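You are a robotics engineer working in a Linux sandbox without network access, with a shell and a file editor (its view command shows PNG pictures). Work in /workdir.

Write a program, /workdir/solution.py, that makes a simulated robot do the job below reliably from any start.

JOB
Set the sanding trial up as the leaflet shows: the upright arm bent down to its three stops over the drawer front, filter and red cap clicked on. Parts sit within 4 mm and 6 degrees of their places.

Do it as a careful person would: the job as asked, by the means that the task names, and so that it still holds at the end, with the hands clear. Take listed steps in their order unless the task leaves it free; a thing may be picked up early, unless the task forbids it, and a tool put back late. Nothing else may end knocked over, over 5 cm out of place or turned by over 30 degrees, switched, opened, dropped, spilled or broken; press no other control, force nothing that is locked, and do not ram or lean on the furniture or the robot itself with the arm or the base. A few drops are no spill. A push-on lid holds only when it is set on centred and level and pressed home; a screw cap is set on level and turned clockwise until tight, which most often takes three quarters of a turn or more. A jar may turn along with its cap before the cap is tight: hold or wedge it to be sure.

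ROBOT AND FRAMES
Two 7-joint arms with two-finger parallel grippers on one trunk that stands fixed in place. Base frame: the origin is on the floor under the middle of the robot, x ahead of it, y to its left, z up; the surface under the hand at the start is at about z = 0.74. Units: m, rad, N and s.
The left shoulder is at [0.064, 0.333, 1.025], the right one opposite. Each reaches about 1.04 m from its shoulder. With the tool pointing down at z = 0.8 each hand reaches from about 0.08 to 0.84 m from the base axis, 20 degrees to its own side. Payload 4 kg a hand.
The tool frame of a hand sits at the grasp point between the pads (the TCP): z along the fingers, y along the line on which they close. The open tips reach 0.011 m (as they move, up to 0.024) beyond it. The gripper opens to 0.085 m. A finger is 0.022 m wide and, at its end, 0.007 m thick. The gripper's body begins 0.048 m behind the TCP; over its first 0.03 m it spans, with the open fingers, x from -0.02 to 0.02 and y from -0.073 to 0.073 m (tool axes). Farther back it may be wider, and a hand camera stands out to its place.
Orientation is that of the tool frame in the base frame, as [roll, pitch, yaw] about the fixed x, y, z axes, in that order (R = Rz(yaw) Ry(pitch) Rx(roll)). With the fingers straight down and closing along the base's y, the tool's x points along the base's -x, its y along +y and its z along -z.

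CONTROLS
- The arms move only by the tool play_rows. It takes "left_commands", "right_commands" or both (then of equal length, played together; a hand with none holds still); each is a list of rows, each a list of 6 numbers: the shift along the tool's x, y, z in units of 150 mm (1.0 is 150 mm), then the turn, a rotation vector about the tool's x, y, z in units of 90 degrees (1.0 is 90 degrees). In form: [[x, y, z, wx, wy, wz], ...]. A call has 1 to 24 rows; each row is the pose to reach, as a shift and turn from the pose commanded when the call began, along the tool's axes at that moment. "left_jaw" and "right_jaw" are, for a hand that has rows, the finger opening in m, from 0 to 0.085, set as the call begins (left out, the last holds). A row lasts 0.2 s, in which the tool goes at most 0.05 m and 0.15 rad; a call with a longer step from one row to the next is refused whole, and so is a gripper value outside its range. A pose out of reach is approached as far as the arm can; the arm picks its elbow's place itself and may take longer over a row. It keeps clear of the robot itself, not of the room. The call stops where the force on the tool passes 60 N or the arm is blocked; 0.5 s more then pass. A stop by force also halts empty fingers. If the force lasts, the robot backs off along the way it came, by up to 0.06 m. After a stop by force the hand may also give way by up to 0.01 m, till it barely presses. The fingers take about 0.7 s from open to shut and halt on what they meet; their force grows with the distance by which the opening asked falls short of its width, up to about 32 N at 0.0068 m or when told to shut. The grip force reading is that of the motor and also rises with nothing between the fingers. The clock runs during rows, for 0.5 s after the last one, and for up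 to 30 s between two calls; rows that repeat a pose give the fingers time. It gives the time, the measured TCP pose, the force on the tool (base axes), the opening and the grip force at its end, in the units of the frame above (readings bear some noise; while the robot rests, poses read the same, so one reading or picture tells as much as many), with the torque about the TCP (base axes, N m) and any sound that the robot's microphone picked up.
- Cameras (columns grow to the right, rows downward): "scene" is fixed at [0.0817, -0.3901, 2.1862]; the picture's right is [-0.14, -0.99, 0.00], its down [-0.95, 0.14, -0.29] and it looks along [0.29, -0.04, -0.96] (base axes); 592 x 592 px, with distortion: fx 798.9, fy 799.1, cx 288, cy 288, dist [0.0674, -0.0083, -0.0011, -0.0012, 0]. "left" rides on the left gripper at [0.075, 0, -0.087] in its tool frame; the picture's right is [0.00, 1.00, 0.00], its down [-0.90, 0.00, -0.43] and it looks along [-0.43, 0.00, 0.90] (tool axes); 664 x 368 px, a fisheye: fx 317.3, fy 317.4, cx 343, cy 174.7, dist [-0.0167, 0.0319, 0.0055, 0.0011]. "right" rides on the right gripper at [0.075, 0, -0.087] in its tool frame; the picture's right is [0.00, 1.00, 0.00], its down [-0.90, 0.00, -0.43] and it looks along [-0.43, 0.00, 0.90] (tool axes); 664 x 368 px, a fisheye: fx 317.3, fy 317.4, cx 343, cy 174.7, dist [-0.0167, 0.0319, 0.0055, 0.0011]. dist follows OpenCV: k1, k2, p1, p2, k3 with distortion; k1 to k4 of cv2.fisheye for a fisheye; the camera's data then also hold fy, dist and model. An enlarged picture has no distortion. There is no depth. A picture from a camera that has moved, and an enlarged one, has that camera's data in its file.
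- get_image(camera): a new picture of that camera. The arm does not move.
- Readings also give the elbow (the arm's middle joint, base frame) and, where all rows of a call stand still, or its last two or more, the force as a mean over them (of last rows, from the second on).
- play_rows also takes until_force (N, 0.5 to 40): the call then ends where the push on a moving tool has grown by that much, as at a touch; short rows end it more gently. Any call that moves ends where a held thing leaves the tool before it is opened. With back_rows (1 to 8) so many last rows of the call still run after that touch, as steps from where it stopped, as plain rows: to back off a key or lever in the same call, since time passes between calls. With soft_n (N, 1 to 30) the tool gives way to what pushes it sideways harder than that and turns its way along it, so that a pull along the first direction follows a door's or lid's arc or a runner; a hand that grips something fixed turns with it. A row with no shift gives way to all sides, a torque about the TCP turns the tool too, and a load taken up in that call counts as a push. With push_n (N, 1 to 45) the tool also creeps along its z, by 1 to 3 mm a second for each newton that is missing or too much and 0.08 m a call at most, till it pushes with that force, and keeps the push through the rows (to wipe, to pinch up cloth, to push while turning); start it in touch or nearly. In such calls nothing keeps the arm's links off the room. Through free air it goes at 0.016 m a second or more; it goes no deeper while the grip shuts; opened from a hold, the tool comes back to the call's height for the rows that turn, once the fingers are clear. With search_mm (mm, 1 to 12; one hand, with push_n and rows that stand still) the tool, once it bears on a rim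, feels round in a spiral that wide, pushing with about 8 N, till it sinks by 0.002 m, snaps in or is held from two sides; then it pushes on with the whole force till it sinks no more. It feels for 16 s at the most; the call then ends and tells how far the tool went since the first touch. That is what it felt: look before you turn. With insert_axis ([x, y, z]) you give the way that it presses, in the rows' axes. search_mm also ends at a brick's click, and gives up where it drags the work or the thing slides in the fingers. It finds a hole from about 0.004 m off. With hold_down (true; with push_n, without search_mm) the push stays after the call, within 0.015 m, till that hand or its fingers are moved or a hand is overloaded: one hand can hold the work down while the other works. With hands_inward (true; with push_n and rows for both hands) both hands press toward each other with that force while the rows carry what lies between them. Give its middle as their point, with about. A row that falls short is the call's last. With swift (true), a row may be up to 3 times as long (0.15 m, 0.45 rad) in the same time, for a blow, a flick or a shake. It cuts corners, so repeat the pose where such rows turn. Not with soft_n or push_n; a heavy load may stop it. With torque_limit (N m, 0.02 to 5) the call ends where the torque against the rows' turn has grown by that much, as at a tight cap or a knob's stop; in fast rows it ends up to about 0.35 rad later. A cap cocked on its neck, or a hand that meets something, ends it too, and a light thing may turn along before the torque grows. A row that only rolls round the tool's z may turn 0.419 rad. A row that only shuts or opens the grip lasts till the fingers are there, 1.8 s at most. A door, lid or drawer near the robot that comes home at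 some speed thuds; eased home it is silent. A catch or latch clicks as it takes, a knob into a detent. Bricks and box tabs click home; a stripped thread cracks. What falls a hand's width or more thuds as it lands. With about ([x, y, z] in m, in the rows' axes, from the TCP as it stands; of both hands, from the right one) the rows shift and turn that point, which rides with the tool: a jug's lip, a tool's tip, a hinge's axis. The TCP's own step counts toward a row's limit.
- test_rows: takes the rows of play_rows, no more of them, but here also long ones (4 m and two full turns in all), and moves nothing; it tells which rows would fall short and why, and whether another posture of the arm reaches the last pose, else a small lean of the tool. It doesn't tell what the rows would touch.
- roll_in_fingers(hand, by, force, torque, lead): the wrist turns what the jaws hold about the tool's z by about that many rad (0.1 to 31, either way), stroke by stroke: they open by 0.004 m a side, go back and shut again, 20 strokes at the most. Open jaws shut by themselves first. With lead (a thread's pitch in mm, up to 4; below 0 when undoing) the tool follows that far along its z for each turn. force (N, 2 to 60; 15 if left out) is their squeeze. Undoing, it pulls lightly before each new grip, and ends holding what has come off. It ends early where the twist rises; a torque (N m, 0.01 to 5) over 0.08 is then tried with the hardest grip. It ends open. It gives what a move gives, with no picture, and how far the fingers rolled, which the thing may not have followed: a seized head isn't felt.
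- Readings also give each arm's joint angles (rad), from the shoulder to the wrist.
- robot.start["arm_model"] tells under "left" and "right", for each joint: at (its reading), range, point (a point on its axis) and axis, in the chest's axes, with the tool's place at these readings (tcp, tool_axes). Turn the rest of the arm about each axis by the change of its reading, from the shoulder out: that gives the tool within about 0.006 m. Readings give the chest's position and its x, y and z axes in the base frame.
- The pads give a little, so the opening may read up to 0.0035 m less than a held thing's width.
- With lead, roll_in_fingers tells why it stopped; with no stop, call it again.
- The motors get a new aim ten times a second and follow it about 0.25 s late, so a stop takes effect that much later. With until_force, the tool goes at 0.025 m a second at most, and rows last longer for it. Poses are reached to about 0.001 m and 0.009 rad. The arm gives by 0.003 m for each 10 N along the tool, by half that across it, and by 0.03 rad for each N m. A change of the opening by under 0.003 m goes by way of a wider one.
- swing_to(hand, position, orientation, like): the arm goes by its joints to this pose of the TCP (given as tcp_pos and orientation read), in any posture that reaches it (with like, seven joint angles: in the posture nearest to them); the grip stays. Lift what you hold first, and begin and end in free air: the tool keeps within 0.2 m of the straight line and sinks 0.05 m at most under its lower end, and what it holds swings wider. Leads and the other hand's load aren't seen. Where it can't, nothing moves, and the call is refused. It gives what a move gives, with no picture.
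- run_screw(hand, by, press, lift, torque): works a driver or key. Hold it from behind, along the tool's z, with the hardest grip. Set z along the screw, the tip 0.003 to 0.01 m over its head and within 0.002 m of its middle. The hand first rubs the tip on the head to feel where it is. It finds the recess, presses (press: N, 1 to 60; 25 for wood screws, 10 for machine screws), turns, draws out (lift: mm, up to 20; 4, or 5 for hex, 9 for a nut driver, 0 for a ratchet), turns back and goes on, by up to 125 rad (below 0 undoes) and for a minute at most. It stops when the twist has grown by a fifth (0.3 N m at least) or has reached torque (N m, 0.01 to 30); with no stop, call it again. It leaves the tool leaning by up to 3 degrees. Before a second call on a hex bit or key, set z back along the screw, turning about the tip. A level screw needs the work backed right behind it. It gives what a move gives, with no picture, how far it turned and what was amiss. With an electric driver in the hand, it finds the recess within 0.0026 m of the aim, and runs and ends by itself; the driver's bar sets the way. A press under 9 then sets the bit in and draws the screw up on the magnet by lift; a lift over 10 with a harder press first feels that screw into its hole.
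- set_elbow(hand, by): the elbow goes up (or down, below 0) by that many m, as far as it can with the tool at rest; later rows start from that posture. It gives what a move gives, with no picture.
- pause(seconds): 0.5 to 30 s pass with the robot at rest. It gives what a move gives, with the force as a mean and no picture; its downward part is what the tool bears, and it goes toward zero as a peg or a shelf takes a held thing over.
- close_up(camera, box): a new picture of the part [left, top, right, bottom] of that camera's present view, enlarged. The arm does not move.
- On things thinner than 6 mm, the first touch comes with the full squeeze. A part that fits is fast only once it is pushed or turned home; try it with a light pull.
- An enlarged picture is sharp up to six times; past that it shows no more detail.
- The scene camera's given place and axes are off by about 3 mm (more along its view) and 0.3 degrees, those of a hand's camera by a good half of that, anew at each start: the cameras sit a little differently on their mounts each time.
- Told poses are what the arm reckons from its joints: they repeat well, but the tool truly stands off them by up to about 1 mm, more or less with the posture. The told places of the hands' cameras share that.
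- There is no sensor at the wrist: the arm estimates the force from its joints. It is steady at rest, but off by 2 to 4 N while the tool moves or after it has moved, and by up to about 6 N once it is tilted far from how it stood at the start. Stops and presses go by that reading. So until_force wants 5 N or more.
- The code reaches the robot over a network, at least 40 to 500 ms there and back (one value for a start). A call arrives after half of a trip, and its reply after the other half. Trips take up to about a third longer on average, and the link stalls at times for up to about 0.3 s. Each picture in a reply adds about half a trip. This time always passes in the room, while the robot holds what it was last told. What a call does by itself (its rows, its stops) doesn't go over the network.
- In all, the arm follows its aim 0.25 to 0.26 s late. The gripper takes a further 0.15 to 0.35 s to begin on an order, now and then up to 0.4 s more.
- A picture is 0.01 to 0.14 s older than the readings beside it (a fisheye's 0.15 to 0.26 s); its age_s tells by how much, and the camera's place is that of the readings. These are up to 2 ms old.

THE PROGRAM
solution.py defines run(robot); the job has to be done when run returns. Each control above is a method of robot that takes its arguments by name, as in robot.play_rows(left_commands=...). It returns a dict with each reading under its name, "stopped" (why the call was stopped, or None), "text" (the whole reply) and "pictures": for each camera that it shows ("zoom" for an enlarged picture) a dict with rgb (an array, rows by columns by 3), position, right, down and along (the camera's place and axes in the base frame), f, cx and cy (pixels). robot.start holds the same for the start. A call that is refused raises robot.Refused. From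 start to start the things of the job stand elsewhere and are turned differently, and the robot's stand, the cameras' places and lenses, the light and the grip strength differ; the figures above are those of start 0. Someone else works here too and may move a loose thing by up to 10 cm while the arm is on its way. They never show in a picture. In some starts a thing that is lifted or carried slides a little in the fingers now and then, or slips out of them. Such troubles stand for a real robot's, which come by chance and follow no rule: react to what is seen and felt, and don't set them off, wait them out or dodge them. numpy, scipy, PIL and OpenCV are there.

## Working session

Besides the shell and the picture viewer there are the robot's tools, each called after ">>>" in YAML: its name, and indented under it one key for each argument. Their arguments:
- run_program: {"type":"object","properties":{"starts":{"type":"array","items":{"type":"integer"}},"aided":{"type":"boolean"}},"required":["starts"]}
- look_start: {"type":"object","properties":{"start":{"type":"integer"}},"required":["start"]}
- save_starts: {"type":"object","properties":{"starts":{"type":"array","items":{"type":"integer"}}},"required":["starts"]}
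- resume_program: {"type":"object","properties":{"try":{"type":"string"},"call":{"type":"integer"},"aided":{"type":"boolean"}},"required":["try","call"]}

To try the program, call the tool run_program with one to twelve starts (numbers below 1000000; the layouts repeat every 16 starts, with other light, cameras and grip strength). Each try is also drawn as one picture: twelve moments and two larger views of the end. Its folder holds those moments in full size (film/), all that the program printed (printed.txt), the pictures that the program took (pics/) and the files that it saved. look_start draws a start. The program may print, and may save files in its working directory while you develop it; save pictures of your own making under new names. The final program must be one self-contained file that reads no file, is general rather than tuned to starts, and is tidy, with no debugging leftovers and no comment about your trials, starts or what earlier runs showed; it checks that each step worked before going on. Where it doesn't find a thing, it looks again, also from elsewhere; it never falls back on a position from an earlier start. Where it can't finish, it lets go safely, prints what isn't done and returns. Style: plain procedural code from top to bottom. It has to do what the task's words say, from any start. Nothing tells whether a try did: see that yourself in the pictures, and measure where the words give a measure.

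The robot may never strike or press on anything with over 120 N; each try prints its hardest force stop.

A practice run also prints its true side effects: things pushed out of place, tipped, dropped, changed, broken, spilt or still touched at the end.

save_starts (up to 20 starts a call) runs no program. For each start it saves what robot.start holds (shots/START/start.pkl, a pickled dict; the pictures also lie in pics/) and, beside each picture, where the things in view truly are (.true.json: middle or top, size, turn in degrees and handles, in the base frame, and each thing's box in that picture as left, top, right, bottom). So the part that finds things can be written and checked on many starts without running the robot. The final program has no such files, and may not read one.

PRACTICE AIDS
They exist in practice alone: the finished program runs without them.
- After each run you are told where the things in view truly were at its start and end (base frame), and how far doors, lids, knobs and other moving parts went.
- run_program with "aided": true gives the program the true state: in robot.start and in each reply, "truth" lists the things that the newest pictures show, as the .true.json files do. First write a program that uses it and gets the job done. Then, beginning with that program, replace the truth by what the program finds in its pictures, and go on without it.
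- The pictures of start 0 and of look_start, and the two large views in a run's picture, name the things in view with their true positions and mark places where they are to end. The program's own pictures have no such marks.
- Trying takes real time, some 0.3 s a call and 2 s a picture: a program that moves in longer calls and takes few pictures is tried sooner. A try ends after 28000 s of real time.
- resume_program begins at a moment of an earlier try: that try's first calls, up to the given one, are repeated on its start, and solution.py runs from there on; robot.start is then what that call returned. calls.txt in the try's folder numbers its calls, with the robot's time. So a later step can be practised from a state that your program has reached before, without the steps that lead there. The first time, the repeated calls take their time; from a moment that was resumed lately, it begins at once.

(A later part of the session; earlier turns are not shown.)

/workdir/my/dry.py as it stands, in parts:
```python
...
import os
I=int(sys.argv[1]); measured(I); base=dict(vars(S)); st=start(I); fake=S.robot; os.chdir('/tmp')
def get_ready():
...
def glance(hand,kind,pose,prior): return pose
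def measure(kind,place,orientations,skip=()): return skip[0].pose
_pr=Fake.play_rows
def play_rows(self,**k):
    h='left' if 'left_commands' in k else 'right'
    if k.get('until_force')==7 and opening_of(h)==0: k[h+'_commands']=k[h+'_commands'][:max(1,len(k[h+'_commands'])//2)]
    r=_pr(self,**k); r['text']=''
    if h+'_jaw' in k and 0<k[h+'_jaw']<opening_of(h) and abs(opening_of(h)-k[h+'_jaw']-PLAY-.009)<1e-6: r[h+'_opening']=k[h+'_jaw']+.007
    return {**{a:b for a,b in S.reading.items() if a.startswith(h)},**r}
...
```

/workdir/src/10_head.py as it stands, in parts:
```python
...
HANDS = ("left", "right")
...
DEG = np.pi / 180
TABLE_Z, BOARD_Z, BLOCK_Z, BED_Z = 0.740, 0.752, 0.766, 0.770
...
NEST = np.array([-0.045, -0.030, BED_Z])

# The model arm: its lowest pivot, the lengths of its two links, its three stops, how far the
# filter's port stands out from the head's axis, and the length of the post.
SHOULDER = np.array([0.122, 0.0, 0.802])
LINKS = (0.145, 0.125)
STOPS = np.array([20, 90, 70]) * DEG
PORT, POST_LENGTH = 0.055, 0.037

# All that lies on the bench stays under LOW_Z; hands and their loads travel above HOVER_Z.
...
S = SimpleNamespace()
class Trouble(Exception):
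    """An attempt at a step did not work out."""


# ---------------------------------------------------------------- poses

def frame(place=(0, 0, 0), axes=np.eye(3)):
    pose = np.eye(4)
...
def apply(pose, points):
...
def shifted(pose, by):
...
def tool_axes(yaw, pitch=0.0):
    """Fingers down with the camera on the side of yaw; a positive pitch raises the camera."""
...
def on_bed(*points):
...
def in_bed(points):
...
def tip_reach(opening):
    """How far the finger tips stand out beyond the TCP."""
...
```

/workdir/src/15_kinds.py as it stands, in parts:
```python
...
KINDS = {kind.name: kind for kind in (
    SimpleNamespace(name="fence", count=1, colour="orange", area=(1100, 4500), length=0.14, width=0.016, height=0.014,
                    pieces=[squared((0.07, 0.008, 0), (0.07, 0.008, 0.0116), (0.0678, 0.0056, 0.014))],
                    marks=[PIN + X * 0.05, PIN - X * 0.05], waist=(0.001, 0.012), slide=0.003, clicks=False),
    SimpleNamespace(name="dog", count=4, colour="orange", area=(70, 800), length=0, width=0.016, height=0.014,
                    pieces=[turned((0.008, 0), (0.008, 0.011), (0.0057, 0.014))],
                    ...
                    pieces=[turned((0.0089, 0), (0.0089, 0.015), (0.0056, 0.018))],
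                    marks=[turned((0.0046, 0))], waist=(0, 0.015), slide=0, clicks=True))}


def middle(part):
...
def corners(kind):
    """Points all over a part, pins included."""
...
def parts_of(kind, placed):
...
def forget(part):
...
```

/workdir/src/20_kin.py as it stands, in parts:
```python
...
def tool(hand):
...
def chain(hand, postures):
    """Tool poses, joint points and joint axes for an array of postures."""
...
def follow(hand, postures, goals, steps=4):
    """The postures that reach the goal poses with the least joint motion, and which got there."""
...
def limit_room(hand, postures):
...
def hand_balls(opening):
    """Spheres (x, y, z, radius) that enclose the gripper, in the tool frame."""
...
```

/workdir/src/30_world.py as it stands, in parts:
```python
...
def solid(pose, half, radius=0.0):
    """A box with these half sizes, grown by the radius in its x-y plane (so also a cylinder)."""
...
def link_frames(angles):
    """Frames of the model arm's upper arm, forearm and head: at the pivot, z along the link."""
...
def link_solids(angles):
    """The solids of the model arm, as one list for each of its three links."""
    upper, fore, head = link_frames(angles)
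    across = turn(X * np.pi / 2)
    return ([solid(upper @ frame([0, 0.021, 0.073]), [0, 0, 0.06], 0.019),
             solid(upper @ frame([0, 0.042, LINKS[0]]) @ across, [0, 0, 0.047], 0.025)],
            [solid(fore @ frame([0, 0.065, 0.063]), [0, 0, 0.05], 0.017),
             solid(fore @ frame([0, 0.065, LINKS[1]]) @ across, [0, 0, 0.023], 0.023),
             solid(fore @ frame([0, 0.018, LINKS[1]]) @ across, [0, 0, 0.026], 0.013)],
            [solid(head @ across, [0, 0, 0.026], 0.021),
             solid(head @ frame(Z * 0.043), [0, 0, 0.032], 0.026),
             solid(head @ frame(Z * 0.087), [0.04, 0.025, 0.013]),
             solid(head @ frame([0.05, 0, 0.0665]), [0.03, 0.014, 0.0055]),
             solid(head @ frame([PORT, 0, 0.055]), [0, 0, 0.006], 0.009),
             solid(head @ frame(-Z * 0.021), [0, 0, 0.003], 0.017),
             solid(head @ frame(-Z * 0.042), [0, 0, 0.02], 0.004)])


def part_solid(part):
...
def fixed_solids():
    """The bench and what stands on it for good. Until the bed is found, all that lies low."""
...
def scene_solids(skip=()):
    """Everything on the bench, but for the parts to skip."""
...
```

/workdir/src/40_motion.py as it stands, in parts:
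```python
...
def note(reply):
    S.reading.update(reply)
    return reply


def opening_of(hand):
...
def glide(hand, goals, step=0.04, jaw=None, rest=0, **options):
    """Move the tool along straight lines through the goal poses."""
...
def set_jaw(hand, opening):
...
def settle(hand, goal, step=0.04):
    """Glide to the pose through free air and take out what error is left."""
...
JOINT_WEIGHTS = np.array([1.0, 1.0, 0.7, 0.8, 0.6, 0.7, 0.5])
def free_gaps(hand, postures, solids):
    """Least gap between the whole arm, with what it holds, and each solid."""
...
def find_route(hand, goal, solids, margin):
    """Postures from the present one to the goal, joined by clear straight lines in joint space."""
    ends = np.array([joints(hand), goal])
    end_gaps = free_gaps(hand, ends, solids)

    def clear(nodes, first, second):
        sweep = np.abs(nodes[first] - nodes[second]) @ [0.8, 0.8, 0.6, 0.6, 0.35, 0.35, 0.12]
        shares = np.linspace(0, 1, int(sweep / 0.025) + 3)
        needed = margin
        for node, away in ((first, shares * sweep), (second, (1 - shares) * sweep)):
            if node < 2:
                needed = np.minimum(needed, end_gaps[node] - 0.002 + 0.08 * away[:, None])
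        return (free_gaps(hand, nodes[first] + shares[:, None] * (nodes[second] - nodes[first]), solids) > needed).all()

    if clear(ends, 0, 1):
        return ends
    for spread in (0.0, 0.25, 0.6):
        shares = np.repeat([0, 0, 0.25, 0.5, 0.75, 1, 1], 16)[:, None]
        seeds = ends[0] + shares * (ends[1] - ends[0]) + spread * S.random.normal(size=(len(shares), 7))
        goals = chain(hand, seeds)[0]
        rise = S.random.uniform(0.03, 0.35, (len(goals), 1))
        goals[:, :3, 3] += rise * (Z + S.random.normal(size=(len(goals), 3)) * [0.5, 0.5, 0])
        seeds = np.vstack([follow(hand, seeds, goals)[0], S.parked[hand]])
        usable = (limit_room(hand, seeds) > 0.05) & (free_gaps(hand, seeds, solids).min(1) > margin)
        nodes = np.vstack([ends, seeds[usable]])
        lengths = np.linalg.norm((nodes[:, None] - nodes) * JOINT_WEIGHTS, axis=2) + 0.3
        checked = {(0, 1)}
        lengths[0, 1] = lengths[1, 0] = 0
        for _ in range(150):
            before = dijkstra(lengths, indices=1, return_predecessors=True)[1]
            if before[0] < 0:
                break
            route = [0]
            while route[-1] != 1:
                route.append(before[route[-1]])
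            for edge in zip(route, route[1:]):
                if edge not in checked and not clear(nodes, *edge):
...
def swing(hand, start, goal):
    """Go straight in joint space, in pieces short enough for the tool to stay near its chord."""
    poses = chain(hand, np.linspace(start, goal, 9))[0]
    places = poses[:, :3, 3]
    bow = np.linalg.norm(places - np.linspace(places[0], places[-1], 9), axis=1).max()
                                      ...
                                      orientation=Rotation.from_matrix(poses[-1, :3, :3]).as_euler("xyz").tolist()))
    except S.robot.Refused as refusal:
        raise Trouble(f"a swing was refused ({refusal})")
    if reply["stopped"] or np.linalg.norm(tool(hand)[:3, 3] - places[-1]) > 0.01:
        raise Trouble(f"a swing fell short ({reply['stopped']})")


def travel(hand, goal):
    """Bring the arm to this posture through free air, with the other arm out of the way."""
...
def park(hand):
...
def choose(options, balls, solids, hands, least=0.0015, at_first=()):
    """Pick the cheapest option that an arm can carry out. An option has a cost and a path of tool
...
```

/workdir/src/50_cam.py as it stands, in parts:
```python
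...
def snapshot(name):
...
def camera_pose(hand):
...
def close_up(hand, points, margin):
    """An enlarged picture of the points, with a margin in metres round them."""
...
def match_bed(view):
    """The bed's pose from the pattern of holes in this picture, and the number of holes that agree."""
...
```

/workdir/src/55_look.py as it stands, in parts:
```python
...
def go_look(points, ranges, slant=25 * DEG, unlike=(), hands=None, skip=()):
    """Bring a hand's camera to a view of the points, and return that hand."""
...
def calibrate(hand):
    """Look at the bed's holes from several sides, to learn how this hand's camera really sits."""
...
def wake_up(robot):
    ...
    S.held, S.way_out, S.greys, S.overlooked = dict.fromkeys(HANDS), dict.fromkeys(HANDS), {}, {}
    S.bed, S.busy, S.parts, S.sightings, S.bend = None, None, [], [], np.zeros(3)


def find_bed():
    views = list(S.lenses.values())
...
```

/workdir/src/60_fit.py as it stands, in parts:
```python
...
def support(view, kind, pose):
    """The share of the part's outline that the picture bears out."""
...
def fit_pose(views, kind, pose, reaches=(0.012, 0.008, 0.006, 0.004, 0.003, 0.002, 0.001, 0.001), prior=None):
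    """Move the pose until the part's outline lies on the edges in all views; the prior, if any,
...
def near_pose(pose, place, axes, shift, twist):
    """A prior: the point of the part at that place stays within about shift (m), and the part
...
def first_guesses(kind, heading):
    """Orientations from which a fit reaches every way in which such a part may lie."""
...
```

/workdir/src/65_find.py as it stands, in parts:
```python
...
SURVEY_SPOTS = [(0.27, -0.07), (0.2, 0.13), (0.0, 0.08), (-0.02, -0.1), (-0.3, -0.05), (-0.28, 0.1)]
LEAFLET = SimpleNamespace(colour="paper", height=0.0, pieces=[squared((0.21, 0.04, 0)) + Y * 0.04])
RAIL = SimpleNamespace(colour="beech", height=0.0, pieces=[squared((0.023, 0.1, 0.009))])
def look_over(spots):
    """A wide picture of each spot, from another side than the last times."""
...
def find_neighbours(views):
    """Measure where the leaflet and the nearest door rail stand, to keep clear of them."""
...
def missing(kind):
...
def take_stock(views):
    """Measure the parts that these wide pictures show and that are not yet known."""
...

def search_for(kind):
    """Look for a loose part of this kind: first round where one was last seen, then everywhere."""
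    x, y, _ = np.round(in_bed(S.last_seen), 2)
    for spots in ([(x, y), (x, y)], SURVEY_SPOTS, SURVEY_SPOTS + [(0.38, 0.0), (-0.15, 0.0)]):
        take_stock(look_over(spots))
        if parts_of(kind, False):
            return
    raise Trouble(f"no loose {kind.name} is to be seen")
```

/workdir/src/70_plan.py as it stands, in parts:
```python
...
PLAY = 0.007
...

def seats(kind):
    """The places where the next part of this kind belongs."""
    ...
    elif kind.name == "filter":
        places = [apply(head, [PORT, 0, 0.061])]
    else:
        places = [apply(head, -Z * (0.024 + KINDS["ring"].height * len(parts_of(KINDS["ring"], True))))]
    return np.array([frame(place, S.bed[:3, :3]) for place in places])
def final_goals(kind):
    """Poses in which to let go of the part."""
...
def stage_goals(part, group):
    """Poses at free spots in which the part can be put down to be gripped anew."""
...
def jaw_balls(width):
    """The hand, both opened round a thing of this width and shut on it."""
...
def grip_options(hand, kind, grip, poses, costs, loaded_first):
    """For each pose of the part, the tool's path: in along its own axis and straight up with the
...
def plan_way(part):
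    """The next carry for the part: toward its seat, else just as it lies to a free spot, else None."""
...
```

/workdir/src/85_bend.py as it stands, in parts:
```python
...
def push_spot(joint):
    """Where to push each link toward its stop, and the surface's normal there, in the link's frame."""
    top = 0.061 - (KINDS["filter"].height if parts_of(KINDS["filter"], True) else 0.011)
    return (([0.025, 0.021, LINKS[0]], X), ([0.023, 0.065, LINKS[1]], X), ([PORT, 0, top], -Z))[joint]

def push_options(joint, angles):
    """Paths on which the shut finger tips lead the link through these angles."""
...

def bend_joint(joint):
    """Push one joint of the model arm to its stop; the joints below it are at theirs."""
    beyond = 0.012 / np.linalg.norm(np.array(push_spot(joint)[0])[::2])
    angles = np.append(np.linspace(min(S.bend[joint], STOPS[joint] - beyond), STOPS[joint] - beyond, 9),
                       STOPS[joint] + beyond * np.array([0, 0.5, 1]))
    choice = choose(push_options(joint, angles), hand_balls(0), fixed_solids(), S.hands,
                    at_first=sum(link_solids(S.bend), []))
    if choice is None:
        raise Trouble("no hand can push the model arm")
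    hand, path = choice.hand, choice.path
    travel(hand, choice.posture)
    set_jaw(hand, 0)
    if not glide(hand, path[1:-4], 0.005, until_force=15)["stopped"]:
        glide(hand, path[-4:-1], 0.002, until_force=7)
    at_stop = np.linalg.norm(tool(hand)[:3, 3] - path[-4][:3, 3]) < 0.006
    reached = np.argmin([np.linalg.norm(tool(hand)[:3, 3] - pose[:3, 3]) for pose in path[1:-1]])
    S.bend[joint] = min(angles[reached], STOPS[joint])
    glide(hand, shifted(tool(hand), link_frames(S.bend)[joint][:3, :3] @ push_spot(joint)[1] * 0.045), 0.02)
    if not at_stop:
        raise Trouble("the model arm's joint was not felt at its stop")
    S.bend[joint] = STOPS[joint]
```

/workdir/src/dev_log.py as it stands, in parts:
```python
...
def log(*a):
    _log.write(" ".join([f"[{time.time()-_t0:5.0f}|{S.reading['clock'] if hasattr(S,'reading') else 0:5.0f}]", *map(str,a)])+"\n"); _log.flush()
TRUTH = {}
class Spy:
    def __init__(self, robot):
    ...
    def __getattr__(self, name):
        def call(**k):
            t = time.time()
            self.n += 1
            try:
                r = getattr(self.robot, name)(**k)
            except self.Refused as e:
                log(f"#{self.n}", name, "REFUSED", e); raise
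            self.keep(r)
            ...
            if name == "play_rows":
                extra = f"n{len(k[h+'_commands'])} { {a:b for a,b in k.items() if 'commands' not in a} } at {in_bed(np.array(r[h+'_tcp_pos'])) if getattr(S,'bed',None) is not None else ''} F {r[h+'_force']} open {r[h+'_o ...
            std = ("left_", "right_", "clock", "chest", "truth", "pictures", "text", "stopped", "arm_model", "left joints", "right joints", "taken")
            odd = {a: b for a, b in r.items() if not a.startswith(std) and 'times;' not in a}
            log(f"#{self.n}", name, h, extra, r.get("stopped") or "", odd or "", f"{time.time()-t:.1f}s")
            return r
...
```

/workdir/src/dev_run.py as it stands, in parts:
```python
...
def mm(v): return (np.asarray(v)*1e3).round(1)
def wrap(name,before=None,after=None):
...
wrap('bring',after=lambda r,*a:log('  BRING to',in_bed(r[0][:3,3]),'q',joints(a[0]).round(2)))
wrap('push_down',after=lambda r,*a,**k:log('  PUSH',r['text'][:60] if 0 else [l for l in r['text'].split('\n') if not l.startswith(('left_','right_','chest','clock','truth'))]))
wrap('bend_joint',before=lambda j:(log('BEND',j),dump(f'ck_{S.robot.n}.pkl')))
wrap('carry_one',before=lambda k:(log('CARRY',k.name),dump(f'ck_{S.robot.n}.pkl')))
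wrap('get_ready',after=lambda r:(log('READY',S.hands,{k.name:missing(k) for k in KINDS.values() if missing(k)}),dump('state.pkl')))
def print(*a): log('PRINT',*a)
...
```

View /workdir/my/a.png

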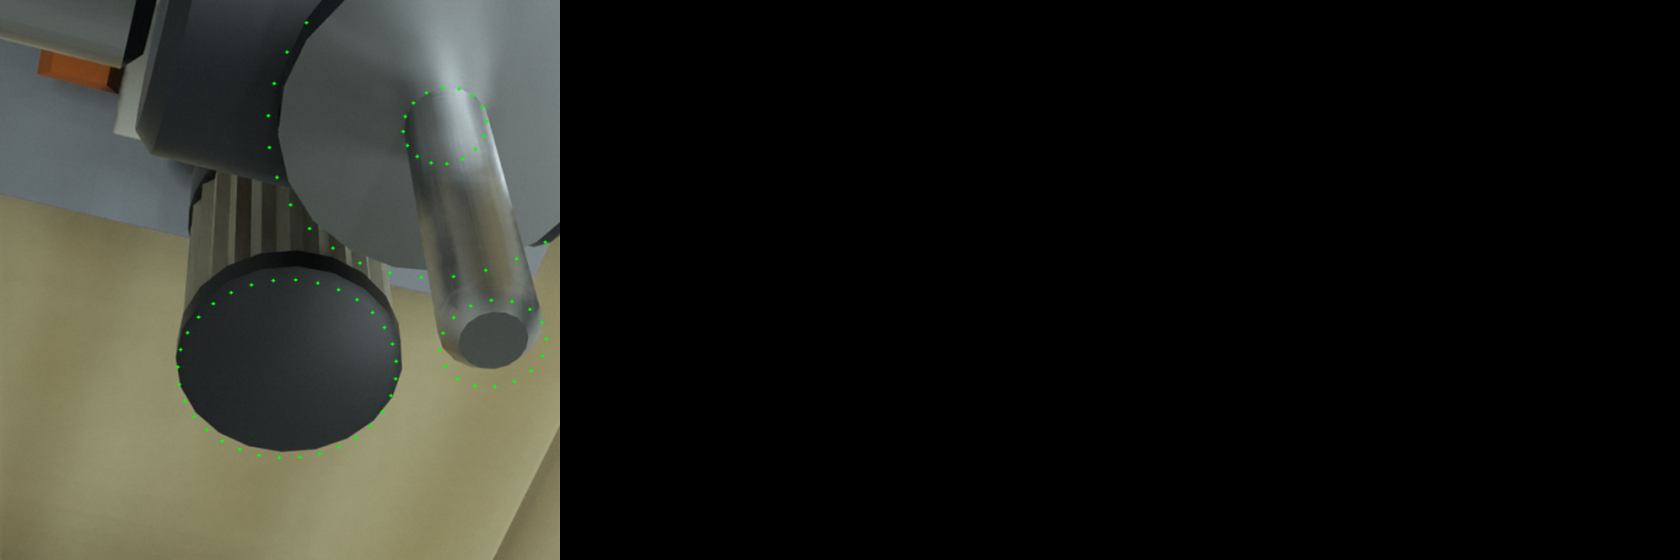

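```bash
cd /workdir && python3 - <<'E'
import re
def sub(f,a,b,n=1):
    s=open(f).read(); assert s.count(a)>=1,(f,a); open(f,'w').write(s.replace(a,b))
# geometry
sub('src/10_head.py','''# The model arm: its lowest pivot, the lengths of its two links, its three stops, how far the
# filter's port stands out from the head's axis, and the length of the post.
SHOULDER = np.array([0.122, 0.0, 0.802])
LINKS = (0.145, 0.125)
STOPS = np.array([20, 90, 70]) * DEG
PORT, POST_LENGTH = 0.055, 0.037
''','''# The model arm: its lowest pivot, the lengths of its two links and its three stops; the foot of
# the filter's port and of the post in the head's frame, and their lengths.
SHOULDER = np.array([0.122, 0.0, 0.802])
LINKS = (0.145, 0.125)
STOPS = np.array([20, 90, 70]) * DEG
PORT, PORT_LENGTH = np.array([0.055, 0.0, 0.060]), 0.012
POST, POST_LENGTH = np.array([0.0, 0.0, -0.024]), 0.037
''')
sub('src/30_world.py','''             solid(head @ frame([0.05, 0, 0.0665]), [0.03, 0.014, 0.0055]),
             solid(head @ frame([PORT, 0, 0.055]), [0, 0, 0.006], 0.009),
             solid(head @ frame(-Z * 0.021), [0, 0, 0.003], 0.017),
             solid(head @ frame(-Z * 0.042), [0, 0, 0.02], 0.004)])''','''             solid(head @ frame([0.045, 0, 0.066]), [0.028, 0.014, 0.006]),
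             solid(head @ frame(PORT - Z * PORT_LENGTH / 2), [0, 0, PORT_LENGTH / 2], 0.009),
             solid(head @ frame(POST + Z * 0.003), [0, 0, 0.003], 0.016),
             solid(head @ frame(POST - Z * POST_LENGTH / 2), [0, 0, POST_LENGTH / 2], 0.004)])''')
sub('src/70_plan.py','apply(head, [PORT, 0, 0.061])','apply(head, PORT)')
sub('src/70_plan.py','apply(head, -Z * (0.024 + KINDS["ring"].height * len(parts_of(KINDS["ring"], True))))','apply(head, POST - Z * stack_height())')
sub('src/70_plan.py','''def seats(kind):''','''def stack_height():
    return KINDS["ring"].height * len(parts_of(KINDS["ring"], True))


def seats(kind):''')
sub('src/85_bend.py','''    top = 0.061 - (KINDS["filter"].height if parts_of(KINDS["filter"], True) else 0.011)
    return (([0.025, 0.021, LINKS[0]], X), ([0.023, 0.065, LINKS[1]], X), ([PORT, 0, top], -Z))[joint]''',
'''    top = PORT - Z * (KINDS["filter"].height if parts_of(KINDS["filter"], True) else PORT_LENGTH)
    return (([0.021, 0.021, LINKS[0]], X), ([0.021, 0.065, LINKS[1]], X), (top, -Z))[joint]''')
# routes
sub('src/40_motion.py','''        shares = np.repeat([0, 0, 0.25, 0.5, 0.75, 1, 1], 16)[:, None]''','''        shares = np.repeat([0, 0, 0.25, 0.5, 0.5, 0.75, 1, 1], 24)[:, None]''')
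sub('src/40_motion.py','''        rise = S.random.uniform(0.03, 0.35, (len(goals), 1))
        goals[:, :3, 3] += rise * (Z + S.random.normal(size=(len(goals), 3)) * [0.5, 0.5, 0])
        seeds = np.vstack([follow(hand, seeds, goals)[0], S.parked[hand]])
        usable = (limit_room(hand, seeds) > 0.05) & (free_gaps(hand, seeds, solids).min(1) > margin)
        nodes = np.vstack([ends, seeds[usable]])
        lengths = np.linalg.norm((nodes[:, None] - nodes) * JOINT_WEIGHTS, axis=2) + 0.3
''','''        goals[:, :2, 3] += S.random.normal(size=(len(goals), 2)) * 0.11
        goals[:, 2, 3] += S.random.uniform(0, 0.6, len(goals)) ** 2
        seeds = np.vstack([follow(hand, seeds, goals)[0], S.parked[hand]])
        usable = (limit_room(hand, seeds) > 0.05) & (seeds[:, 3] > 0.4) & (free_gaps(hand, seeds, solids).min(1) > margin)
        nodes = np.vstack([ends, seeds[usable]])
        lengths = np.linalg.norm((nodes[:, None] - nodes) * JOINT_WEIGHTS, axis=2) + 0.3
        if S.held[hand] is not None:
            places = in_bed(chain(hand, nodes)[0][:, :3, 3])
            hazard = 1 + 6 * np.maximum(places[:, 2] - 0.9, 0) + 12 * np.maximum(-0.12 - places[:, 1], 0)
            lengths *= hazard[:, None] + hazard
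''')
sub('src/40_motion.py','for _ in range(150):','for _ in range(400):')
sub('src/40_motion.py','''    """Postures from the present one to the goal, joined by clear straight lines in joint space."""''','''    """Postures from the present one to the goal, joined by clear straight lines in joint space.
    A part is carried low and over the bench where that is possible."""''')
sub('src/40_motion.py','''    except S.robot.Refused as refusal:
        raise Trouble(f"a swing was refused ({refusal})")
''','''    except S.robot.Refused:
        reply = glide(hand, poses[1:], 0.03)
''')
sub('src/40_motion.py','''    S.reading.update(reply)
    return reply''','''    S.reading.update(reply)
    S.clicked |= any(word in reply.get("heard", "") for word in ("snap", "click"))
    return reply''')
sub('src/55_look.py','S.bed, S.busy, S.parts, S.sightings, S.bend = None, None, [], [], np.zeros(3)','S.bed, S.busy, S.parts, S.sightings, S.bend, S.clicked = None, None, [], [], np.zeros(3), False')
E
grep -h -o "'heard': [^}]*" runs/012_*/log.txt | sort | uniq -c; grep -h "PUSH" runs/012_*/log.txt | cut -c1-20,85-260
```

```text
      1 'heard': 'snap'
[  519|  334]   PUSH65]", 'the right tool went since the first touch: [0.0, -0.0009, -0.0124]', 'stopped in row 8 (right hand): it sank and bears again, or is held from two sides; the commanded po
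[  488|  305]   PUSH34]", 'the right tool went since the first touch: [-0.0006, -0.0007, -0.0001]']
[  604|  360]   PUSH63]", 'the right tool went since the first touch: [-0.0003, -0.001, 0.0002]']
[  983|  603]   PUSH93]", 'the right tool went since the first touch: [0.001, 0.0011, 0.0]']
[ 1192|  747]   PUSH85]", 'the right tool went since the first touch: [-0.0051, -0.0054, -0.011]', 'heard: snap', 'stopped in row 8 (right hand): it sank and bears again, or is held from two sides
```

```bash
cd /workdir && cat > src/80_handle.py <<'E'
# ---------------------------------------------------------------- checking a part

def glance(hand, kind, pose, prior):
    """The part's pose refitted to one close view from where the hand is, or None if it isn't there."""
    view = close_up(hand, apply(pose, corners(kind)), 0.015)
    pose, (view,) = fit_pose([view], kind, pose, (0.006, 0.004, 0.003, 0.002, 0.001, 0.001), prior)
    return pose if support(view, kind, pose) > 0.35 else None


def apart(kind, first, second):
    """How far the ends of a part's axis lie apart in two poses."""
    ends = np.array([X, -X]) * kind.length / 2 if kind.length else np.array([Z * kind.height, 0 * Z])
    return np.linalg.norm(apply(first, ends) - apply(second, ends), axis=1).max()


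def lose(part, why):
    """Give up what is known about the part, and the attempt with it."""
    forget(part)
    raise Trouble(f"the {part.kind.name} {why}")


def seen_in_place(hand, part):
    """Whether a close view from where the hand is shows the top of a placed part where it belongs."""
    top = SimpleNamespace(**{**vars(part.kind), "pieces": part.kind.pieces[:1]})
    prior = near_pose(part.pose, middle(part), np.eye(3), [0.001, 0.001, 0.001], [0.02] * 3)
    seen = glance(hand, top, part.pose, prior)
    return seen is not None and apart(part.kind, seen, part.pose) < 0.0025


def doubtful(parts):
    """Those of the placed parts that none of three views shows in place."""
    origins = []
    while parts and len(origins) < 3:
        tops = [apply(part.pose, Z * part.kind.height) for part in parts]
        hand = go_look(tops, [0.22, 0.28, 0.33], 35 * DEG, origins)
        origins.append(camera_pose(hand)[:3, 3])
        parts = [part for part in parts if not seen_in_place(hand, part)]
    return parts


def find_again(part):
    """Measure a part anew about where it was let go."""
    heading = np.arctan2(part.pose[1, 0], part.pose[0, 0])
    guesses = [frame(axes=part.pose[:3, :3])] + first_guesses(part.kind, heading)
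    S.last_seen, part.placed = middle(part), False
    pose = measure(part.kind, middle(part), guesses, [part])
    if pose is None:
        lose(part, "has not stayed where it was let go")
    part.pose = pose


def check_places(parts):
    """See that the parts are in their places; one that isn't counts as loose again."""
    parts = doubtful(parts)
    if parts and S.bend.any():
        bend_joint(2)
        parts = doubtful(parts)
    for part in parts:
        find_again(part)


# ---------------------------------------------------------------- handling a part

def feel_to(hand, goal, force=7):
    """Move gently toward the pose, up to a touch. Returns how far short of it the tool ends."""
    glide(hand, goal, 0.005, until_force=force)
    return np.linalg.norm(tool(hand)[:3, 3] - goal[:3, 3])


def leave(hand):
    """Take the hand back into free air by the way noted for that."""
    way, S.way_out[hand] = S.way_out[hand], []
    if way:
        glide(hand, way, 0.02)


def pick_up(part, carry):
    hand, kind, path = carry.hand, part.kind, carry.pick.path
    S.last_seen = middle(part)
    travel(hand, carry.pick.posture)
    set_jaw(hand, carry.grip.width + PLAY)
    S.way_out[hand] = path[:1]
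    settle(hand, path[1], 0.02)
    twist = [0.005, 0.005, 0.05 * kind.length + 0.005]
    seen = glance(hand, kind, part.pose, near_pose(part.pose, middle(part), np.eye(3), [0.01, 0.01, 0.0003], twist))
    if seen is None or apart(kind, seen, part.pose) > 0.006:
        lose(part, "is no longer where it was")
    path = seen @ np.linalg.inv(part.pose) @ np.array(path)
    settle(hand, path[1])
    S.way_out[hand] = [path[1], path[0]]
    if feel_to(hand, path[2]) > 0.002:
        lose(part, "could not be reached")
    set_jaw(hand, max(carry.grip.width - 0.009, 0))
    S.pinched = opening_of(hand)
    if not -0.006 < S.pinched - carry.grip.width < 0.002:
        set_jaw(hand, carry.grip.width + PLAY)
        lose(part, "is not between the fingers")
    part.in_hand = carry.grip.in_hand
    S.held[hand], S.way_out[hand] = part, list(path[3:])
    leave(hand)
    check_grip(hand)


def check_grip(hand):
    part = S.held[hand]
    if opening_of(hand) < S.pinched - 0.004:
        S.held[hand] = None
        lose(part, "slipped out of the fingers")
    S.last_seen = tool(hand)[:3, 3]


def measure_hold(hand):
    """Refit how the part sits in the fingers. Returns how far that is from what was thought, or
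    None if the part cannot be made out."""
    part, pose = S.held[hand], tool(hand)
    thought = pose @ part.in_hand
    pinch = apply(pose, Z * (tip_reach(S.pinched) - 0.004))
    prior = near_pose(thought, pinch, pose[:3, :3], [0.003, 0.0003, 0.001], [0.01, 0.1, 0.01])
    seen = glance(hand, part.kind, thought, prior)
    check_grip(hand)
    if seen is None:
        return None
    part.in_hand = np.linalg.inv(pose) @ seen
    return apart(part.kind, thought, seen)


def bring(hand, goals):
    """Carry the held part above one of the goals. Returns that goal, the tool's path to it, and
    whether the part was seen to sit in the fingers as that path needs."""
    part = S.held[hand]
    grip = SimpleNamespace(width=S.pinched + 0.002)
    for _ in range(3):
        grip.in_hand = part.in_hand
        put = choose(grip_options(hand, part.kind, grip, goals, 0, True), jaw_balls(grip.width),
                     scene_solids([part]), [hand], least=0.0005)
        if put is None:
            raise Trouble(f"the {part.kind.name} cannot be put down as it is held")
        travel(hand, put.posture)
        check_grip(hand)
        slid = measure_hold(hand)
        if slid is None or slid < 0.003:
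            break
    path = put.pose @ np.linalg.inv(part.in_hand) @ np.linalg.inv(put.path[2]) @ np.array(put.path)
    return put.pose, path, slid is not None and slid < 0.003


def let_go(hand, path):
    """Open the fingers and draw them back to the last pose but one of the path."""
    set_jaw(hand, S.pinched + 0.002 + PLAY)
    S.held[hand], S.way_out[hand] = None, [path[4]]
    glide(hand, tool(hand) @ np.linalg.inv(path[2]) @ path[3], 0.01)


def set_down(hand, goals):
    """Put the held part down at a free spot, and measure how it has come to rest."""
    part = S.held[hand]
    goal, path, _ = bring(hand, goals)
    S.way_out[hand] = [path[1], path[0]]
    settle(hand, shifted(path[2], Z * 0.015), 0.02)
    feel_to(hand, shifted(path[2], -Z * 0.001), 5)
    let_go(hand, path)
    part.pose = goal
    leave(hand)
    find_again(part)


def engagement(kind):
    """How far the part slides between or on its guides, down to its seat."""
    if kind.name in ("ring", "cap"):
        return POST_LENGTH - stack_height()
    return PORT_LENGTH if kind.name == "filter" else 0.014


def push_down(hand, force, **options):
    down = (-Z @ tool(hand)[:3, :3]).tolist()
    return note(S.robot.play_rows(**{hand + "_commands": [[0] * 6] * 8}, push_n=force, insert_axis=down, **options))


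def insert(hand, kind, home):
    """Lower the held part until the tool is at the home pose; returns whether the part went in."""
    settle(hand, shifted(home, Z * (engagement(kind) - kind.slide + 0.004)), 0.02)
    S.clicked = False
    if feel_to(hand, home) > 0.003 or kind.clicks:
        push_down(hand, 20 if kind.clicks else 9, search_mm=4)
    if kind.clicks and not S.clicked and tool(hand)[2, 3] - home[2, 3] < 0.006:
        push_down(hand, 35)
    check_grip(hand)
    left = tool(hand)[2, 3] - home[2, 3]
    return S.clicked or left < 0.001 if kind.clicks else left < 0.004


def seat(hand):
    """Put the held part in its place, and see that it is there."""
    part = S.held[hand]
    for _ in range(2):
        goal, path, sits_well = bring(hand, final_goals(part.kind))
        if not sits_well:
            raise Trouble(f"the {part.kind.name} does not sit well in the fingers")
        S.way_out[hand] = [path[1], path[0]]
        if insert(hand, part.kind, path[2]):
            break
        leave(hand)
    else:
        raise Trouble(f"the {part.kind.name} did not go in")
    let_go(hand, path)
    part.pose, part.placed = shifted(goal, -Z * part.kind.slide), True
    seen = seen_in_place(hand, part)
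    leave(hand)
    if not seen:
        check_places([part])


E
python3 - <<'E'
def sub(f,a,b,n=1):
    s=open(f).read(); assert s.count(a)>=1,(f,a); open(f,'w').write(s.replace(a,b))
s=open('/workdir/src/85_bend.py').read()
s=s[:s.index('def bend_joint')]+'''def bend_joint(joint):
    """Push one joint of the model arm to its stop; the joints below it are at theirs."""
    spot, normal = push_spot(joint)
    beyond = 0.014 / np.linalg.norm(np.array(spot)[::2])
    angles = np.append(np.linspace(min(S.bend[joint], STOPS[joint] - beyond), STOPS[joint] - beyond, 9),
                       STOPS[joint] + beyond * np.array([0, 0.5, 1]))
    others = [part_solid(part) for part in S.parts if not (part.placed and part.kind.name == "filter")]
    choice = choose(push_options(joint, angles), hand_balls(0), fixed_solids() + others, S.hands,
                    at_first=sum(link_solids(S.bend), []))
    if choice is None:
        raise Trouble("no hand can push the model arm")
    hand, path = choice.hand, choice.path
    travel(hand, choice.posture)
    set_jaw(hand, 0)
    felt = (glide(hand, path[1:-4], 0.005, until_force=15)["stopped"]
            or glide(hand, path[-4:-1], 0.002, until_force=7)["stopped"])
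    reached = angles[np.argmin([np.linalg.norm(tool(hand)[:3, 3] - pose[:3, 3]) for pose in path[1:-1]])]
    at_stop = felt and reached >= STOPS[joint]
    S.bend[joint] = STOPS[joint] if at_stop else min(reached, STOPS[joint] - beyond)
    glide(hand, shifted(tool(hand), link_frames(S.bend)[joint][:3, :3] @ normal * 0.045), 0.02)
    if not at_stop:
        raise Trouble("a joint of the model arm was not felt at its stop")


def bend_arm():
    """Bring all three joints to their stops. If they were there before, press the head home again."""
    for joint in range(3):
        if S.bend[joint] < STOPS[joint] or joint == 2:
            bend_joint(joint)


'''
open('/workdir/src/85_bend.py','w').write(s)
sub('/workdir/src/10_head.py','''    """An attempt at a step did not work out."""
''','''    """An attempt at a step did not work out."""


class Stuck(Trouble):
    """There is no point in another attempt."""
''')
s=open('/workdir/src/65_find.py').read()
s=s[:s.index('def search_for')]+'''def search_for(kind):
    """Look for the missing parts of this kind: first round where one was last seen, then everywhere."""
    x, y, _ = np.round(in_bed(S.last_seen), 2)
    for spots in ([(x, y), (x, y)], SURVEY_SPOTS, SURVEY_SPOTS + OUTER_SPOTS):
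        take_stock(look_over(spots))
        if not missing(kind):
            return
    raise Stuck(f"a {kind.name} is nowhere to be seen")


'''
s=s.replace('''LEAFLET = Sim''','''OUTER_SPOTS = [(0.4, -0.05), (-0.15, 0.0), (-0.42, 0.0)]
LEAFLET = Sim''')
open('/workdir/src/65_find.py','w').write(s)
s=open('/workdir/src/55_look.py').read()
s=s[:s.index('def find_bed')]+'''def overviews():
    """Sets of pictures of the whole bench: those of the start, then new ones with the arms raised."""
    yield S.lenses.values()
    for hand in HANDS:
        glide(hand, shifted(tool(hand), Z * max(1.22 - tool(hand)[2, 3], 0)))
        park(hand)
    yield [snapshot("scene")]
    for y in (0, -0.45, 0.45):
        yield [snapshot(go_look([0.5, y, BED_Z], [0.62, 0.7], hands=HANDS))]


def find_bed():
    for views in overviews():
        S.bed, _ = max((match_bed(view) for view in views), key=lambda match: match[1])
        if S.bed is not None:
            break
    else:
        raise Stuck("the bed is nowhere to be seen")
    S.last_seen = on_bed(NEST)
    S.rail = S.bed @ frame([0.322, 0.185, TABLE_Z + 0.009])
    S.leaflets = [S.bed @ frame([x, 0.15, TABLE_Z]) for x in (-0.12, 0.0)]


'''
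open('/workdir/src/55_look.py','w').write(s)
E
cat > src/90_main.py <<'E'
# ---------------------------------------------------------------- the job

def get_ready():
    """Find the bed, learn how the cameras sit, and take stock of the loose parts."""
    if S.bed is None:
        find_bed()
    shoulders = {hand: np.linalg.norm((S.arms[hand].points[0] - on_bed(NEST))[:2]) for hand in HANDS}
    order = sorted(HANDS, key=shoulders.get, reverse=True)
    for hand in order:
        park(hand)
    S.hands = [hand for hand in order if shoulders[hand] < 0.8 and calibrate(hand)]
    if not S.hands:
        raise Trouble("the holes of the bed cannot be made out")
    views = look_over(SURVEY_SPOTS)
    find_neighbours(views)
    take_stock(views)


def carry_one(kind):
    """Take one loose part of this kind a step toward its place; those that lie awry come first."""
    if missing(kind):
        search_for(kind)
    for part in sorted(parts_of(kind, False), key=lambda part: part.pose[2, 2]):
        carry = plan_way(part)
        if carry is not None:
            pick_up(part, carry)
            if carry.final:
                seat(carry.hand)
            else:
                set_down(carry.hand, carry.goals)
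            return
    lose(part, "cannot be gripped where it lies")


def unplaced(names):
    """The names of those kinds of which a part is not in its place."""
    return [name for name in names if len(parts_of(KINDS[name], True)) < KINDS[name].count]


def fit_parts(names, to_check):
    """Put the parts of these kinds in their places, in this order, and look the result over."""
    for _ in range(30):
        if not unplaced(names):
            check_places([part for part in S.parts if part.kind.name in to_check])
            if not unplaced(names):
                return
        carry_one(KINDS[unplaced(names)[0]])
    raise Stuck(f"a {unplaced(names)[0]} does not come nearer to its place")


def fit_bed():
    fit_parts(ON_BED, ON_BED)


def fit_head():
    bend_arm()
    fit_parts(ON_HEAD, ("filter", "cap"))


def free_hands():
    """Get the hands into free air, and put down what they hold: as it lay, else as it hangs."""
    for hand in HANDS:
        leave(hand)
        part = S.held[hand]
        if part is None:
            continue
        try:
            set_down(hand, stage_goals(part, [frame(axes=S.bed[:3, :3].T @ part.pose[:3, :3])]))
        except Trouble:
            if S.held[hand] is None:
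                raise
            leave(hand)
            set_down(hand, frame(Z * 0.012) @ stage_goals(part, [tool_axes(0) @ frame(axes=part.in_hand[:3, :3])]))


def persist(step, tries):
    """Repeat a step until it goes through; returns whether it did."""
    for _ in range(tries):
        try:
            free_hands()
            step()
            return True
        except (Trouble, S.robot.Refused) as trouble:
            print("Setback:", trouble)
            if isinstance(trouble, Stuck):
                break
    return False


def stand_clear():
    if S.busy is not None:
        park(S.busy)


def run(robot):
    wake_up(robot)
    done = persist(get_ready, 3) and persist(fit_bed, 14) and persist(fit_head, 12)
    persist(stand_clear, 3)
    if done:
        print("The sanding trial is set up.")
    else:
        left = unplaced(ON_BED) + ["bending the arm"] * int((S.bend < STOPS).any()) + unplaced(ON_HEAD)
        print("Not done:", ", ".join(left) or "the last check")
E
python3 - <<'E'
def sub(f,a,b,n=1):
    s=open(f).read(); assert s.count(a)>=1,(f,a); open(f,'w').write(s.replace(a,b))
sub('/workdir/src/15_kinds.py','''slide=0, clicks=True))}
''','''slide=0, clicks=True))}
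ON_BED, ON_HEAD = ("fence", "dog", "drawer front"), ("filter", "ring", "cap")
''')
sub('/workdir/src/dev_log.py','''            self.n += 1
''','''            self.n += 1
            if hasattr(S,'reading') and S.reading['clock']>LIMIT: raise RuntimeError('time limit')
''')
sub('/workdir/src/dev_log.py','TRUTH = {}','TRUTH = {}\nLIMIT = 1700')
sub('/workdir/src/dev_log.py','''r.get("stopped") or ""''','''(r.get("stopped") or "")[:70]''')
sub('/workdir/src/dev_log.py','''log(f"#{self.n}", name, "REFUSED", e)''','''log(f"#{self.n}", name, "REFUSED", e, k if name=='swing_to' else '')''')
sub('/workdir/src/dev_log.py','''if 'commands' not in a}''','''if 'commands' not in a and a!='insert_axis'}''')
sub('/workdir/src/dev_run.py','''wrap('push_down',after=lambda r,*a,**k:log('  PUSH',r['text'][:60] if 0 else [l for l in r['text'].split('\\n') if not l.startswith(('left_','right_','chest','clock','truth'))]))
''','''wrap('insert',after=lambda r,h,k,home:log('  INSERT',k.name,r,'off',mm((tool(h)[:3,3]-home[:3,3])@S.bed[:3,:3]),'clicked',S.clicked))
wrap('seen_in_place',after=lambda r,h,p:log('  SEEN',p.kind.name,r))
wrap('check_places',before=lambda p:(log('CHECK',[x.kind.name for x in p])))
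wrap('search_for',before=lambda k:(log('SEARCH',k.name)))
wrap('find_route',after=lambda r,h,*a:S.held[h] is not None and r is not None and log('  ROUTE',len(r),'top %.2f'%chain(h,r)[0][:,2,3].max(),'front %.2f'%in_bed(chain(h,r)[0][:,:3,3])[:,1].min()))
''')
sub('/workdir/my/dry.py',"def measure(","def view_stub(): pass\ndef measure(")
sub('/workdir/my/dry.py',"if k.get('until_force')==7 and opening_of(h)==0: k[h+'_commands']=k[h+'_commands'][:max(1,len(k[h+'_commands'])//2)]","stop=k.get('until_force')==7 and opening_of(h)==0\n    if stop: k[h+'_commands']=k[h+'_commands'][:max(1,len(k[h+'_commands'])*2//3)]")
sub('/workdir/my/dry.py',"r['text']=''","r['text']=''; r['stopped']='felt' if stop else None")
sub('/workdir/my/dry.py',"os.chdir('/tmp')","os.makedirs(f'/tmp/d{I}',exist_ok=True); os.chdir(f'/tmp/d{I}')")
E
export OMP_NUM_THREADS=1 OPENBLAS_NUM_THREADS=1; (python3 my/dry.py 3 & python3 my/dry.py 0; wait); for i in 3 0; do grep -v "#" /tmp/d$i/log.txt | grep -v "FEEL\|BRING\|SEEN\|CARRY\|INSERT" | cut -c1-150; done
```

```text
[    0|    0] READY ['left', 'right'] {}
[    1|    0] PICK fence [-0.3008  0.0633  0.7742] left final 0>0 tip [0.  0.  3.5] w 16.0
[    1|    0]   ROUTE 2 top 0.88 front 0.01
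[    4|    0] PICK dog [0.2178 0.1523 0.7615] right final 0>0 tip [ 0.  -0.  -0.5] w 16.0
[    9|    0]   ROUTE 3 top 1.16 front -0.07
[   11|    0] PICK dog [0.1687 0.1515 0.7616] right final 15>15 tip [-3.2 -0.   1.2] w 16.0
[   20|    0]   ROUTE 4 top 1.04 front -0.07
[   22|    0] PICK dog [ 0.0871 -0.1366  0.7611] right final 15>15 tip [-1.4 -0.   3.1] w 16.0
[   22|    0]   ROUTE 2 top 0.88 front -0.14
[   24|    0] PICK dog [ 0.0529 -0.1426  0.7612] right final 15>15 tip [ 3.2 -0.   1.2] w 16.0
[   24|    0]   ROUTE 3 top 0.90 front -0.15
[   24|    0] PICK drawer front [-0.2151 -0.0009  0.761 ] left final 0>0 tip [ 0.  0. 11.] w 58.0
[   28|    0]   ROUTE 2 top 0.87 front -0.03
[   28|    0] CHECK ['dog', 'dog', 'dog', 'dog', 'drawer front', 'fence']
[   29|    0] BEND 0
[   31|    0] BEND 1
[   33|    0] BEND 2
[   36|    0] PICK filter [0.1863 0.0972 0.7778] right final 0>0 tip [ 0.  0. 28.] w 31.0
[   39|    0]   ROUTE 4 top 1.09 front -0.24
[   40|    0] PICK ring [ 0.3373 -0.0899  0.7457] right final 0>0 tip [ 0. -0.  4.] w 36.0
[   41|    0]   ROUTE 3 top 1.03 front -0.09
[   42|    0] PICK ring [0.3243 0.0028 0.7468] right final 0>0 tip [ 0. -0.  4.] w 36.0
[   43|    0]   ROUTE 3 top 1.02 front -0.03
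[   44|    0] PICK cap [0.2366 0.1075 0.7618] right final 0>0 tip [0.  0.  4.5] w 17.8
[   45|    0]   ROUTE 3 top 1.03 front -0.03
[   45|    0] CHECK ['cap', 'filter']
[   45|    0] PRINT The sanding trial is set up.
[   45|    0] END
[    0|    0] READY ['right'] {}
[    0|    0] PICK fence [-0.3698  0.0078  0.761 ] right final 16>0 tip [0.  0.  1.5] w 16.0
[    1|    0]   ROUTE 3 top 0.88 front 0.01
[    1|    0] PICK dog [ 0.1839 -0.164   0.761 ] right final 0>0 tip [ 0.  -0.  -0.5] w 16.0
[    3|    0]   ROUTE 3 top 0.90 front -0.18
[    3|    0] PICK dog [0.244  0.1846 0.761 ] right final 15>15 tip [-3.2 -0.   1.2] w 16.0
[   14|    0]   ROUTE 4 top 1.22 front -0.03
[   14|    0] PICK dog [ 0.1315 -0.1258  0.773 ] right final 15>15 tip [-3.2 -0.   1.2] w 16.0
[   15|    0]   ROUTE 2 top 0.88 front -0.13
[   15|    0] PICK dog [0.2935 0.0503 0.761 ] right final 15>15 tip [-3.2 -0.   1.2] w 16.0
[   27|    0]   ROUTE 4 top 1.10 front -0.03
[   27|    0] PICK drawer front [-0.2149  0.0001  0.761 ] right final 0>0 tip [ 0. -0. 11.] w 58.0
[   27|    0]   ROUTE 2 top 0.87 front -0.03
[   27|    0] CHECK ['dog', 'dog', 'dog', 'dog', 'fence', 'drawer front']
[   27|    0] BEND 0
[   32|    0] BEND 1
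[   33|    0] BEND 2
[   35|    0] PICK filter [0.1867 0.0976 0.777 ] right final 0>0 tip [ 0.  0. 28.] w 31.0
[   40|    0]   ROUTE 4 top 1.08 front -0.03
[   40|    0] PICK ring [ 0.0502 -0.135   0.756 ] right final 4>45 tip [-0.7 -0.   3.9] w 36.0
[   41|    0]   ROUTE 3 top 1.01 front -0.14
[   41|    0] PICK ring [ 0.3295 -0.0919  0.746 ] right final 0>0 tip [ 0. -0.  4.] w 36.0
[   42|    0]   ROUTE 3 top 1.02 front -0.09
[   45|    0] PICK cap [0.2899 0.1104 0.749 ] right stage 15>75 tip [-5.5  0.  10. ] w 17.8
[   54|    0]   ROUTE 5 top 0.95 front -0.08
[   61|    0] PICK cap [ 0.085  -0.065   0.7789] right stage 15>15 tip [-1.4  0.   9.9] w 17.8
[   62|    0]   ROUTE 3 top 0.90 front -0.15
[   69|    0] PICK cap [ 0.085  -0.065   0.7789] right stage 15>15 tip [-1.4  0.   9.9] w 17.8
[   69|    0]   ROUTE 2 top 0.87 front -0.07
[   76|    0] PICK cap [ 0.085  -0.065   0.7789] right stage 15>15 tip [-1.4  0.   9.9] w 17.8
[   76|    0]   ROUTE 2 top 0.87 front -0.07
[   83|    0] PICK cap [ 0.085  -0.065   0.7789] right stage 15>15 tip [-1.4  0.   9.9] w 17.8
[   83|    0]   ROUTE 2 top 0.87 front -0.07
[   91|    0] PICK cap [ 0.085  -0.065   0.7789] right stage 15>15 tip [-1.4  0.   9.9] w 17.8
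[   91|    0]   ROUTE 2 top 0.87 front -0.07
[   97|    0] PICK cap [ 0.085  -0.065   0.7789] right stage 15>15 tip [-1.4  0.   9.9] w 17.8
[   97|    0]   ROUTE 2 top 0.87 front -0.07
[  103|    0] PICK cap [ 0.085  -0.065   0.7789] right stage 15>15 tip [-1.4  0.   9.9] w 17.8
[  103|    0]   ROUTE 2 top 0.87 front -0.07
[  109|    0] PICK cap [ 0.085  -0.065   0.7789] right stage 15>15 tip [-1.4  0.   9.9] w 17.8
[  109|    0]   ROUTE 2 top 0.87 front -0.07
[  115|    0] PICK cap [ 0.085  -0.065   0.7789] right stage 15>15 tip [-1.4  0.   9.9] w 17.8
[  115|    0]   ROUTE 2 top 0.87 front -0.07
[  122|    0] PICK cap [ 0.085  -0.065   0.7789] right stage 15>15 tip [-1.4  0.   9.9] w 17.8
[  122|    0]   ROUTE 2 top 0.87 front -0.07
[  128|    0] PICK cap [ 0.085  -0.065   0.7789] right stage 15>15 tip [-1.4  0.   9.9] w 17.8
[  128|    0]   ROUTE 2 top 0.87 front -0.07
[  134|    0] PICK cap [ 0.085  -0.065   0.7789] right stage 15>15 tip [-1.4  0.   9.9] w 17.8
[  134|    0]   ROUTE 2 top 0.87 front -0.07
[  142|    0] PICK cap [ 0.085  -0.065   0.7789] right stage 15>15 tip [-1.4  0.   9.9] w 17.8
[  142|    0]   ROUTE 2 top 0.87 front -0.07
[  150|    0] PICK cap [ 0.085  -0.065   0.7789] right stage 15>15 tip [-1.4  0.   9.9] w 17.8
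[  150|    0]   ROUTE 2 top 0.87 front -0.07
[  157|    0] PICK cap [ 0.085  -0.065   0.7789] right stage 15>15 tip [-1.4  0.   9.9] w 17.8
[  157|    0]   ROUTE 2 top 0.87 front -0.07
[  164|    0] PICK cap [ 0.085  -0.065   0.7789] right stage 15>15 tip [-1.4  0.   9.9] w 17.8
[  165|    0]   ROUTE 2 top 0.87 front -0.07
[  172|    0] PICK cap [ 0.085  -0.065   0.7789] right stage 15>15 tip [-1.4  0.   9.9] w 17.8
[  172|    0]   ROUTE 2 top 0.87 front -0.07
[  180|    0] PICK cap [ 0.085  -0.065   0.7789] right stage 15>15 tip [-1.4  0.   9.9] w 17.8
[  180|    0]   ROUTE 2 top 0.87 front -0.07
[  187|    0] PICK cap [ 0.085  -0.065   0.7789] right stage 15>15 tip [-1.4  0.   9.9] w 17.8
[  187|    0]   ROUTE 2 top 0.87 front -0.07
[  195|    0] PICK cap [ 0.085  -0.065   0.7789] right stage 15>15 tip [-1.4  0.   9.9] w 17.8
[  195|    0]   ROUTE 2 top 0.87 front -0.07
[  202|    0] PICK cap [ 0.085  -0.065   0.7789] right stage 15>15 tip [-1.4  0.   9.9] w 17.8
[  202|    0]   ROUTE 2 top 0.87 front -0.07
[  209|    0] PICK cap [ 0.085  -0.065   0.7789] right stage 15>15 tip [-1.4  0.   9.9] w 17.8
[  209|    0]   ROUTE 2 top 0.87 front -0.07
[  216|    0] PICK cap [ 0.085  -0.065   0.7789] right stage 15>15 tip [-1.4  0.   9.9] w 17.8
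[  216|    0]   ROUTE 2 top 0.87 front -0.07
[  224|    0] PICK cap [ 0.085  -0.065   0.7789] right stage 15>15 tip [-1.4  0.   9.9] w 17.8
[  224|    0]   ROUTE 2 top 0.87 front -0.07
[  229|    0] PICK cap [ 0.085  -0.065   0.7789] right stage 15>15 tip [-1.4  0.   9.9] w 17.8
[  229|    0]   ROUTE 2 top 0.87 front -0.07
[  234|    0] PICK cap [ 0.085  -0.065   0.7789] right stage 15>15 tip [-1.4  0.   9.9] w 17.8
[  234|    0]   ROUTE 2 top 0.87 front -0.07
[  234|    0] PRINT Setback: a cap does not come nearer to its place
[  235|    0] PRINT Not done: cap
[  235|    0] END
```

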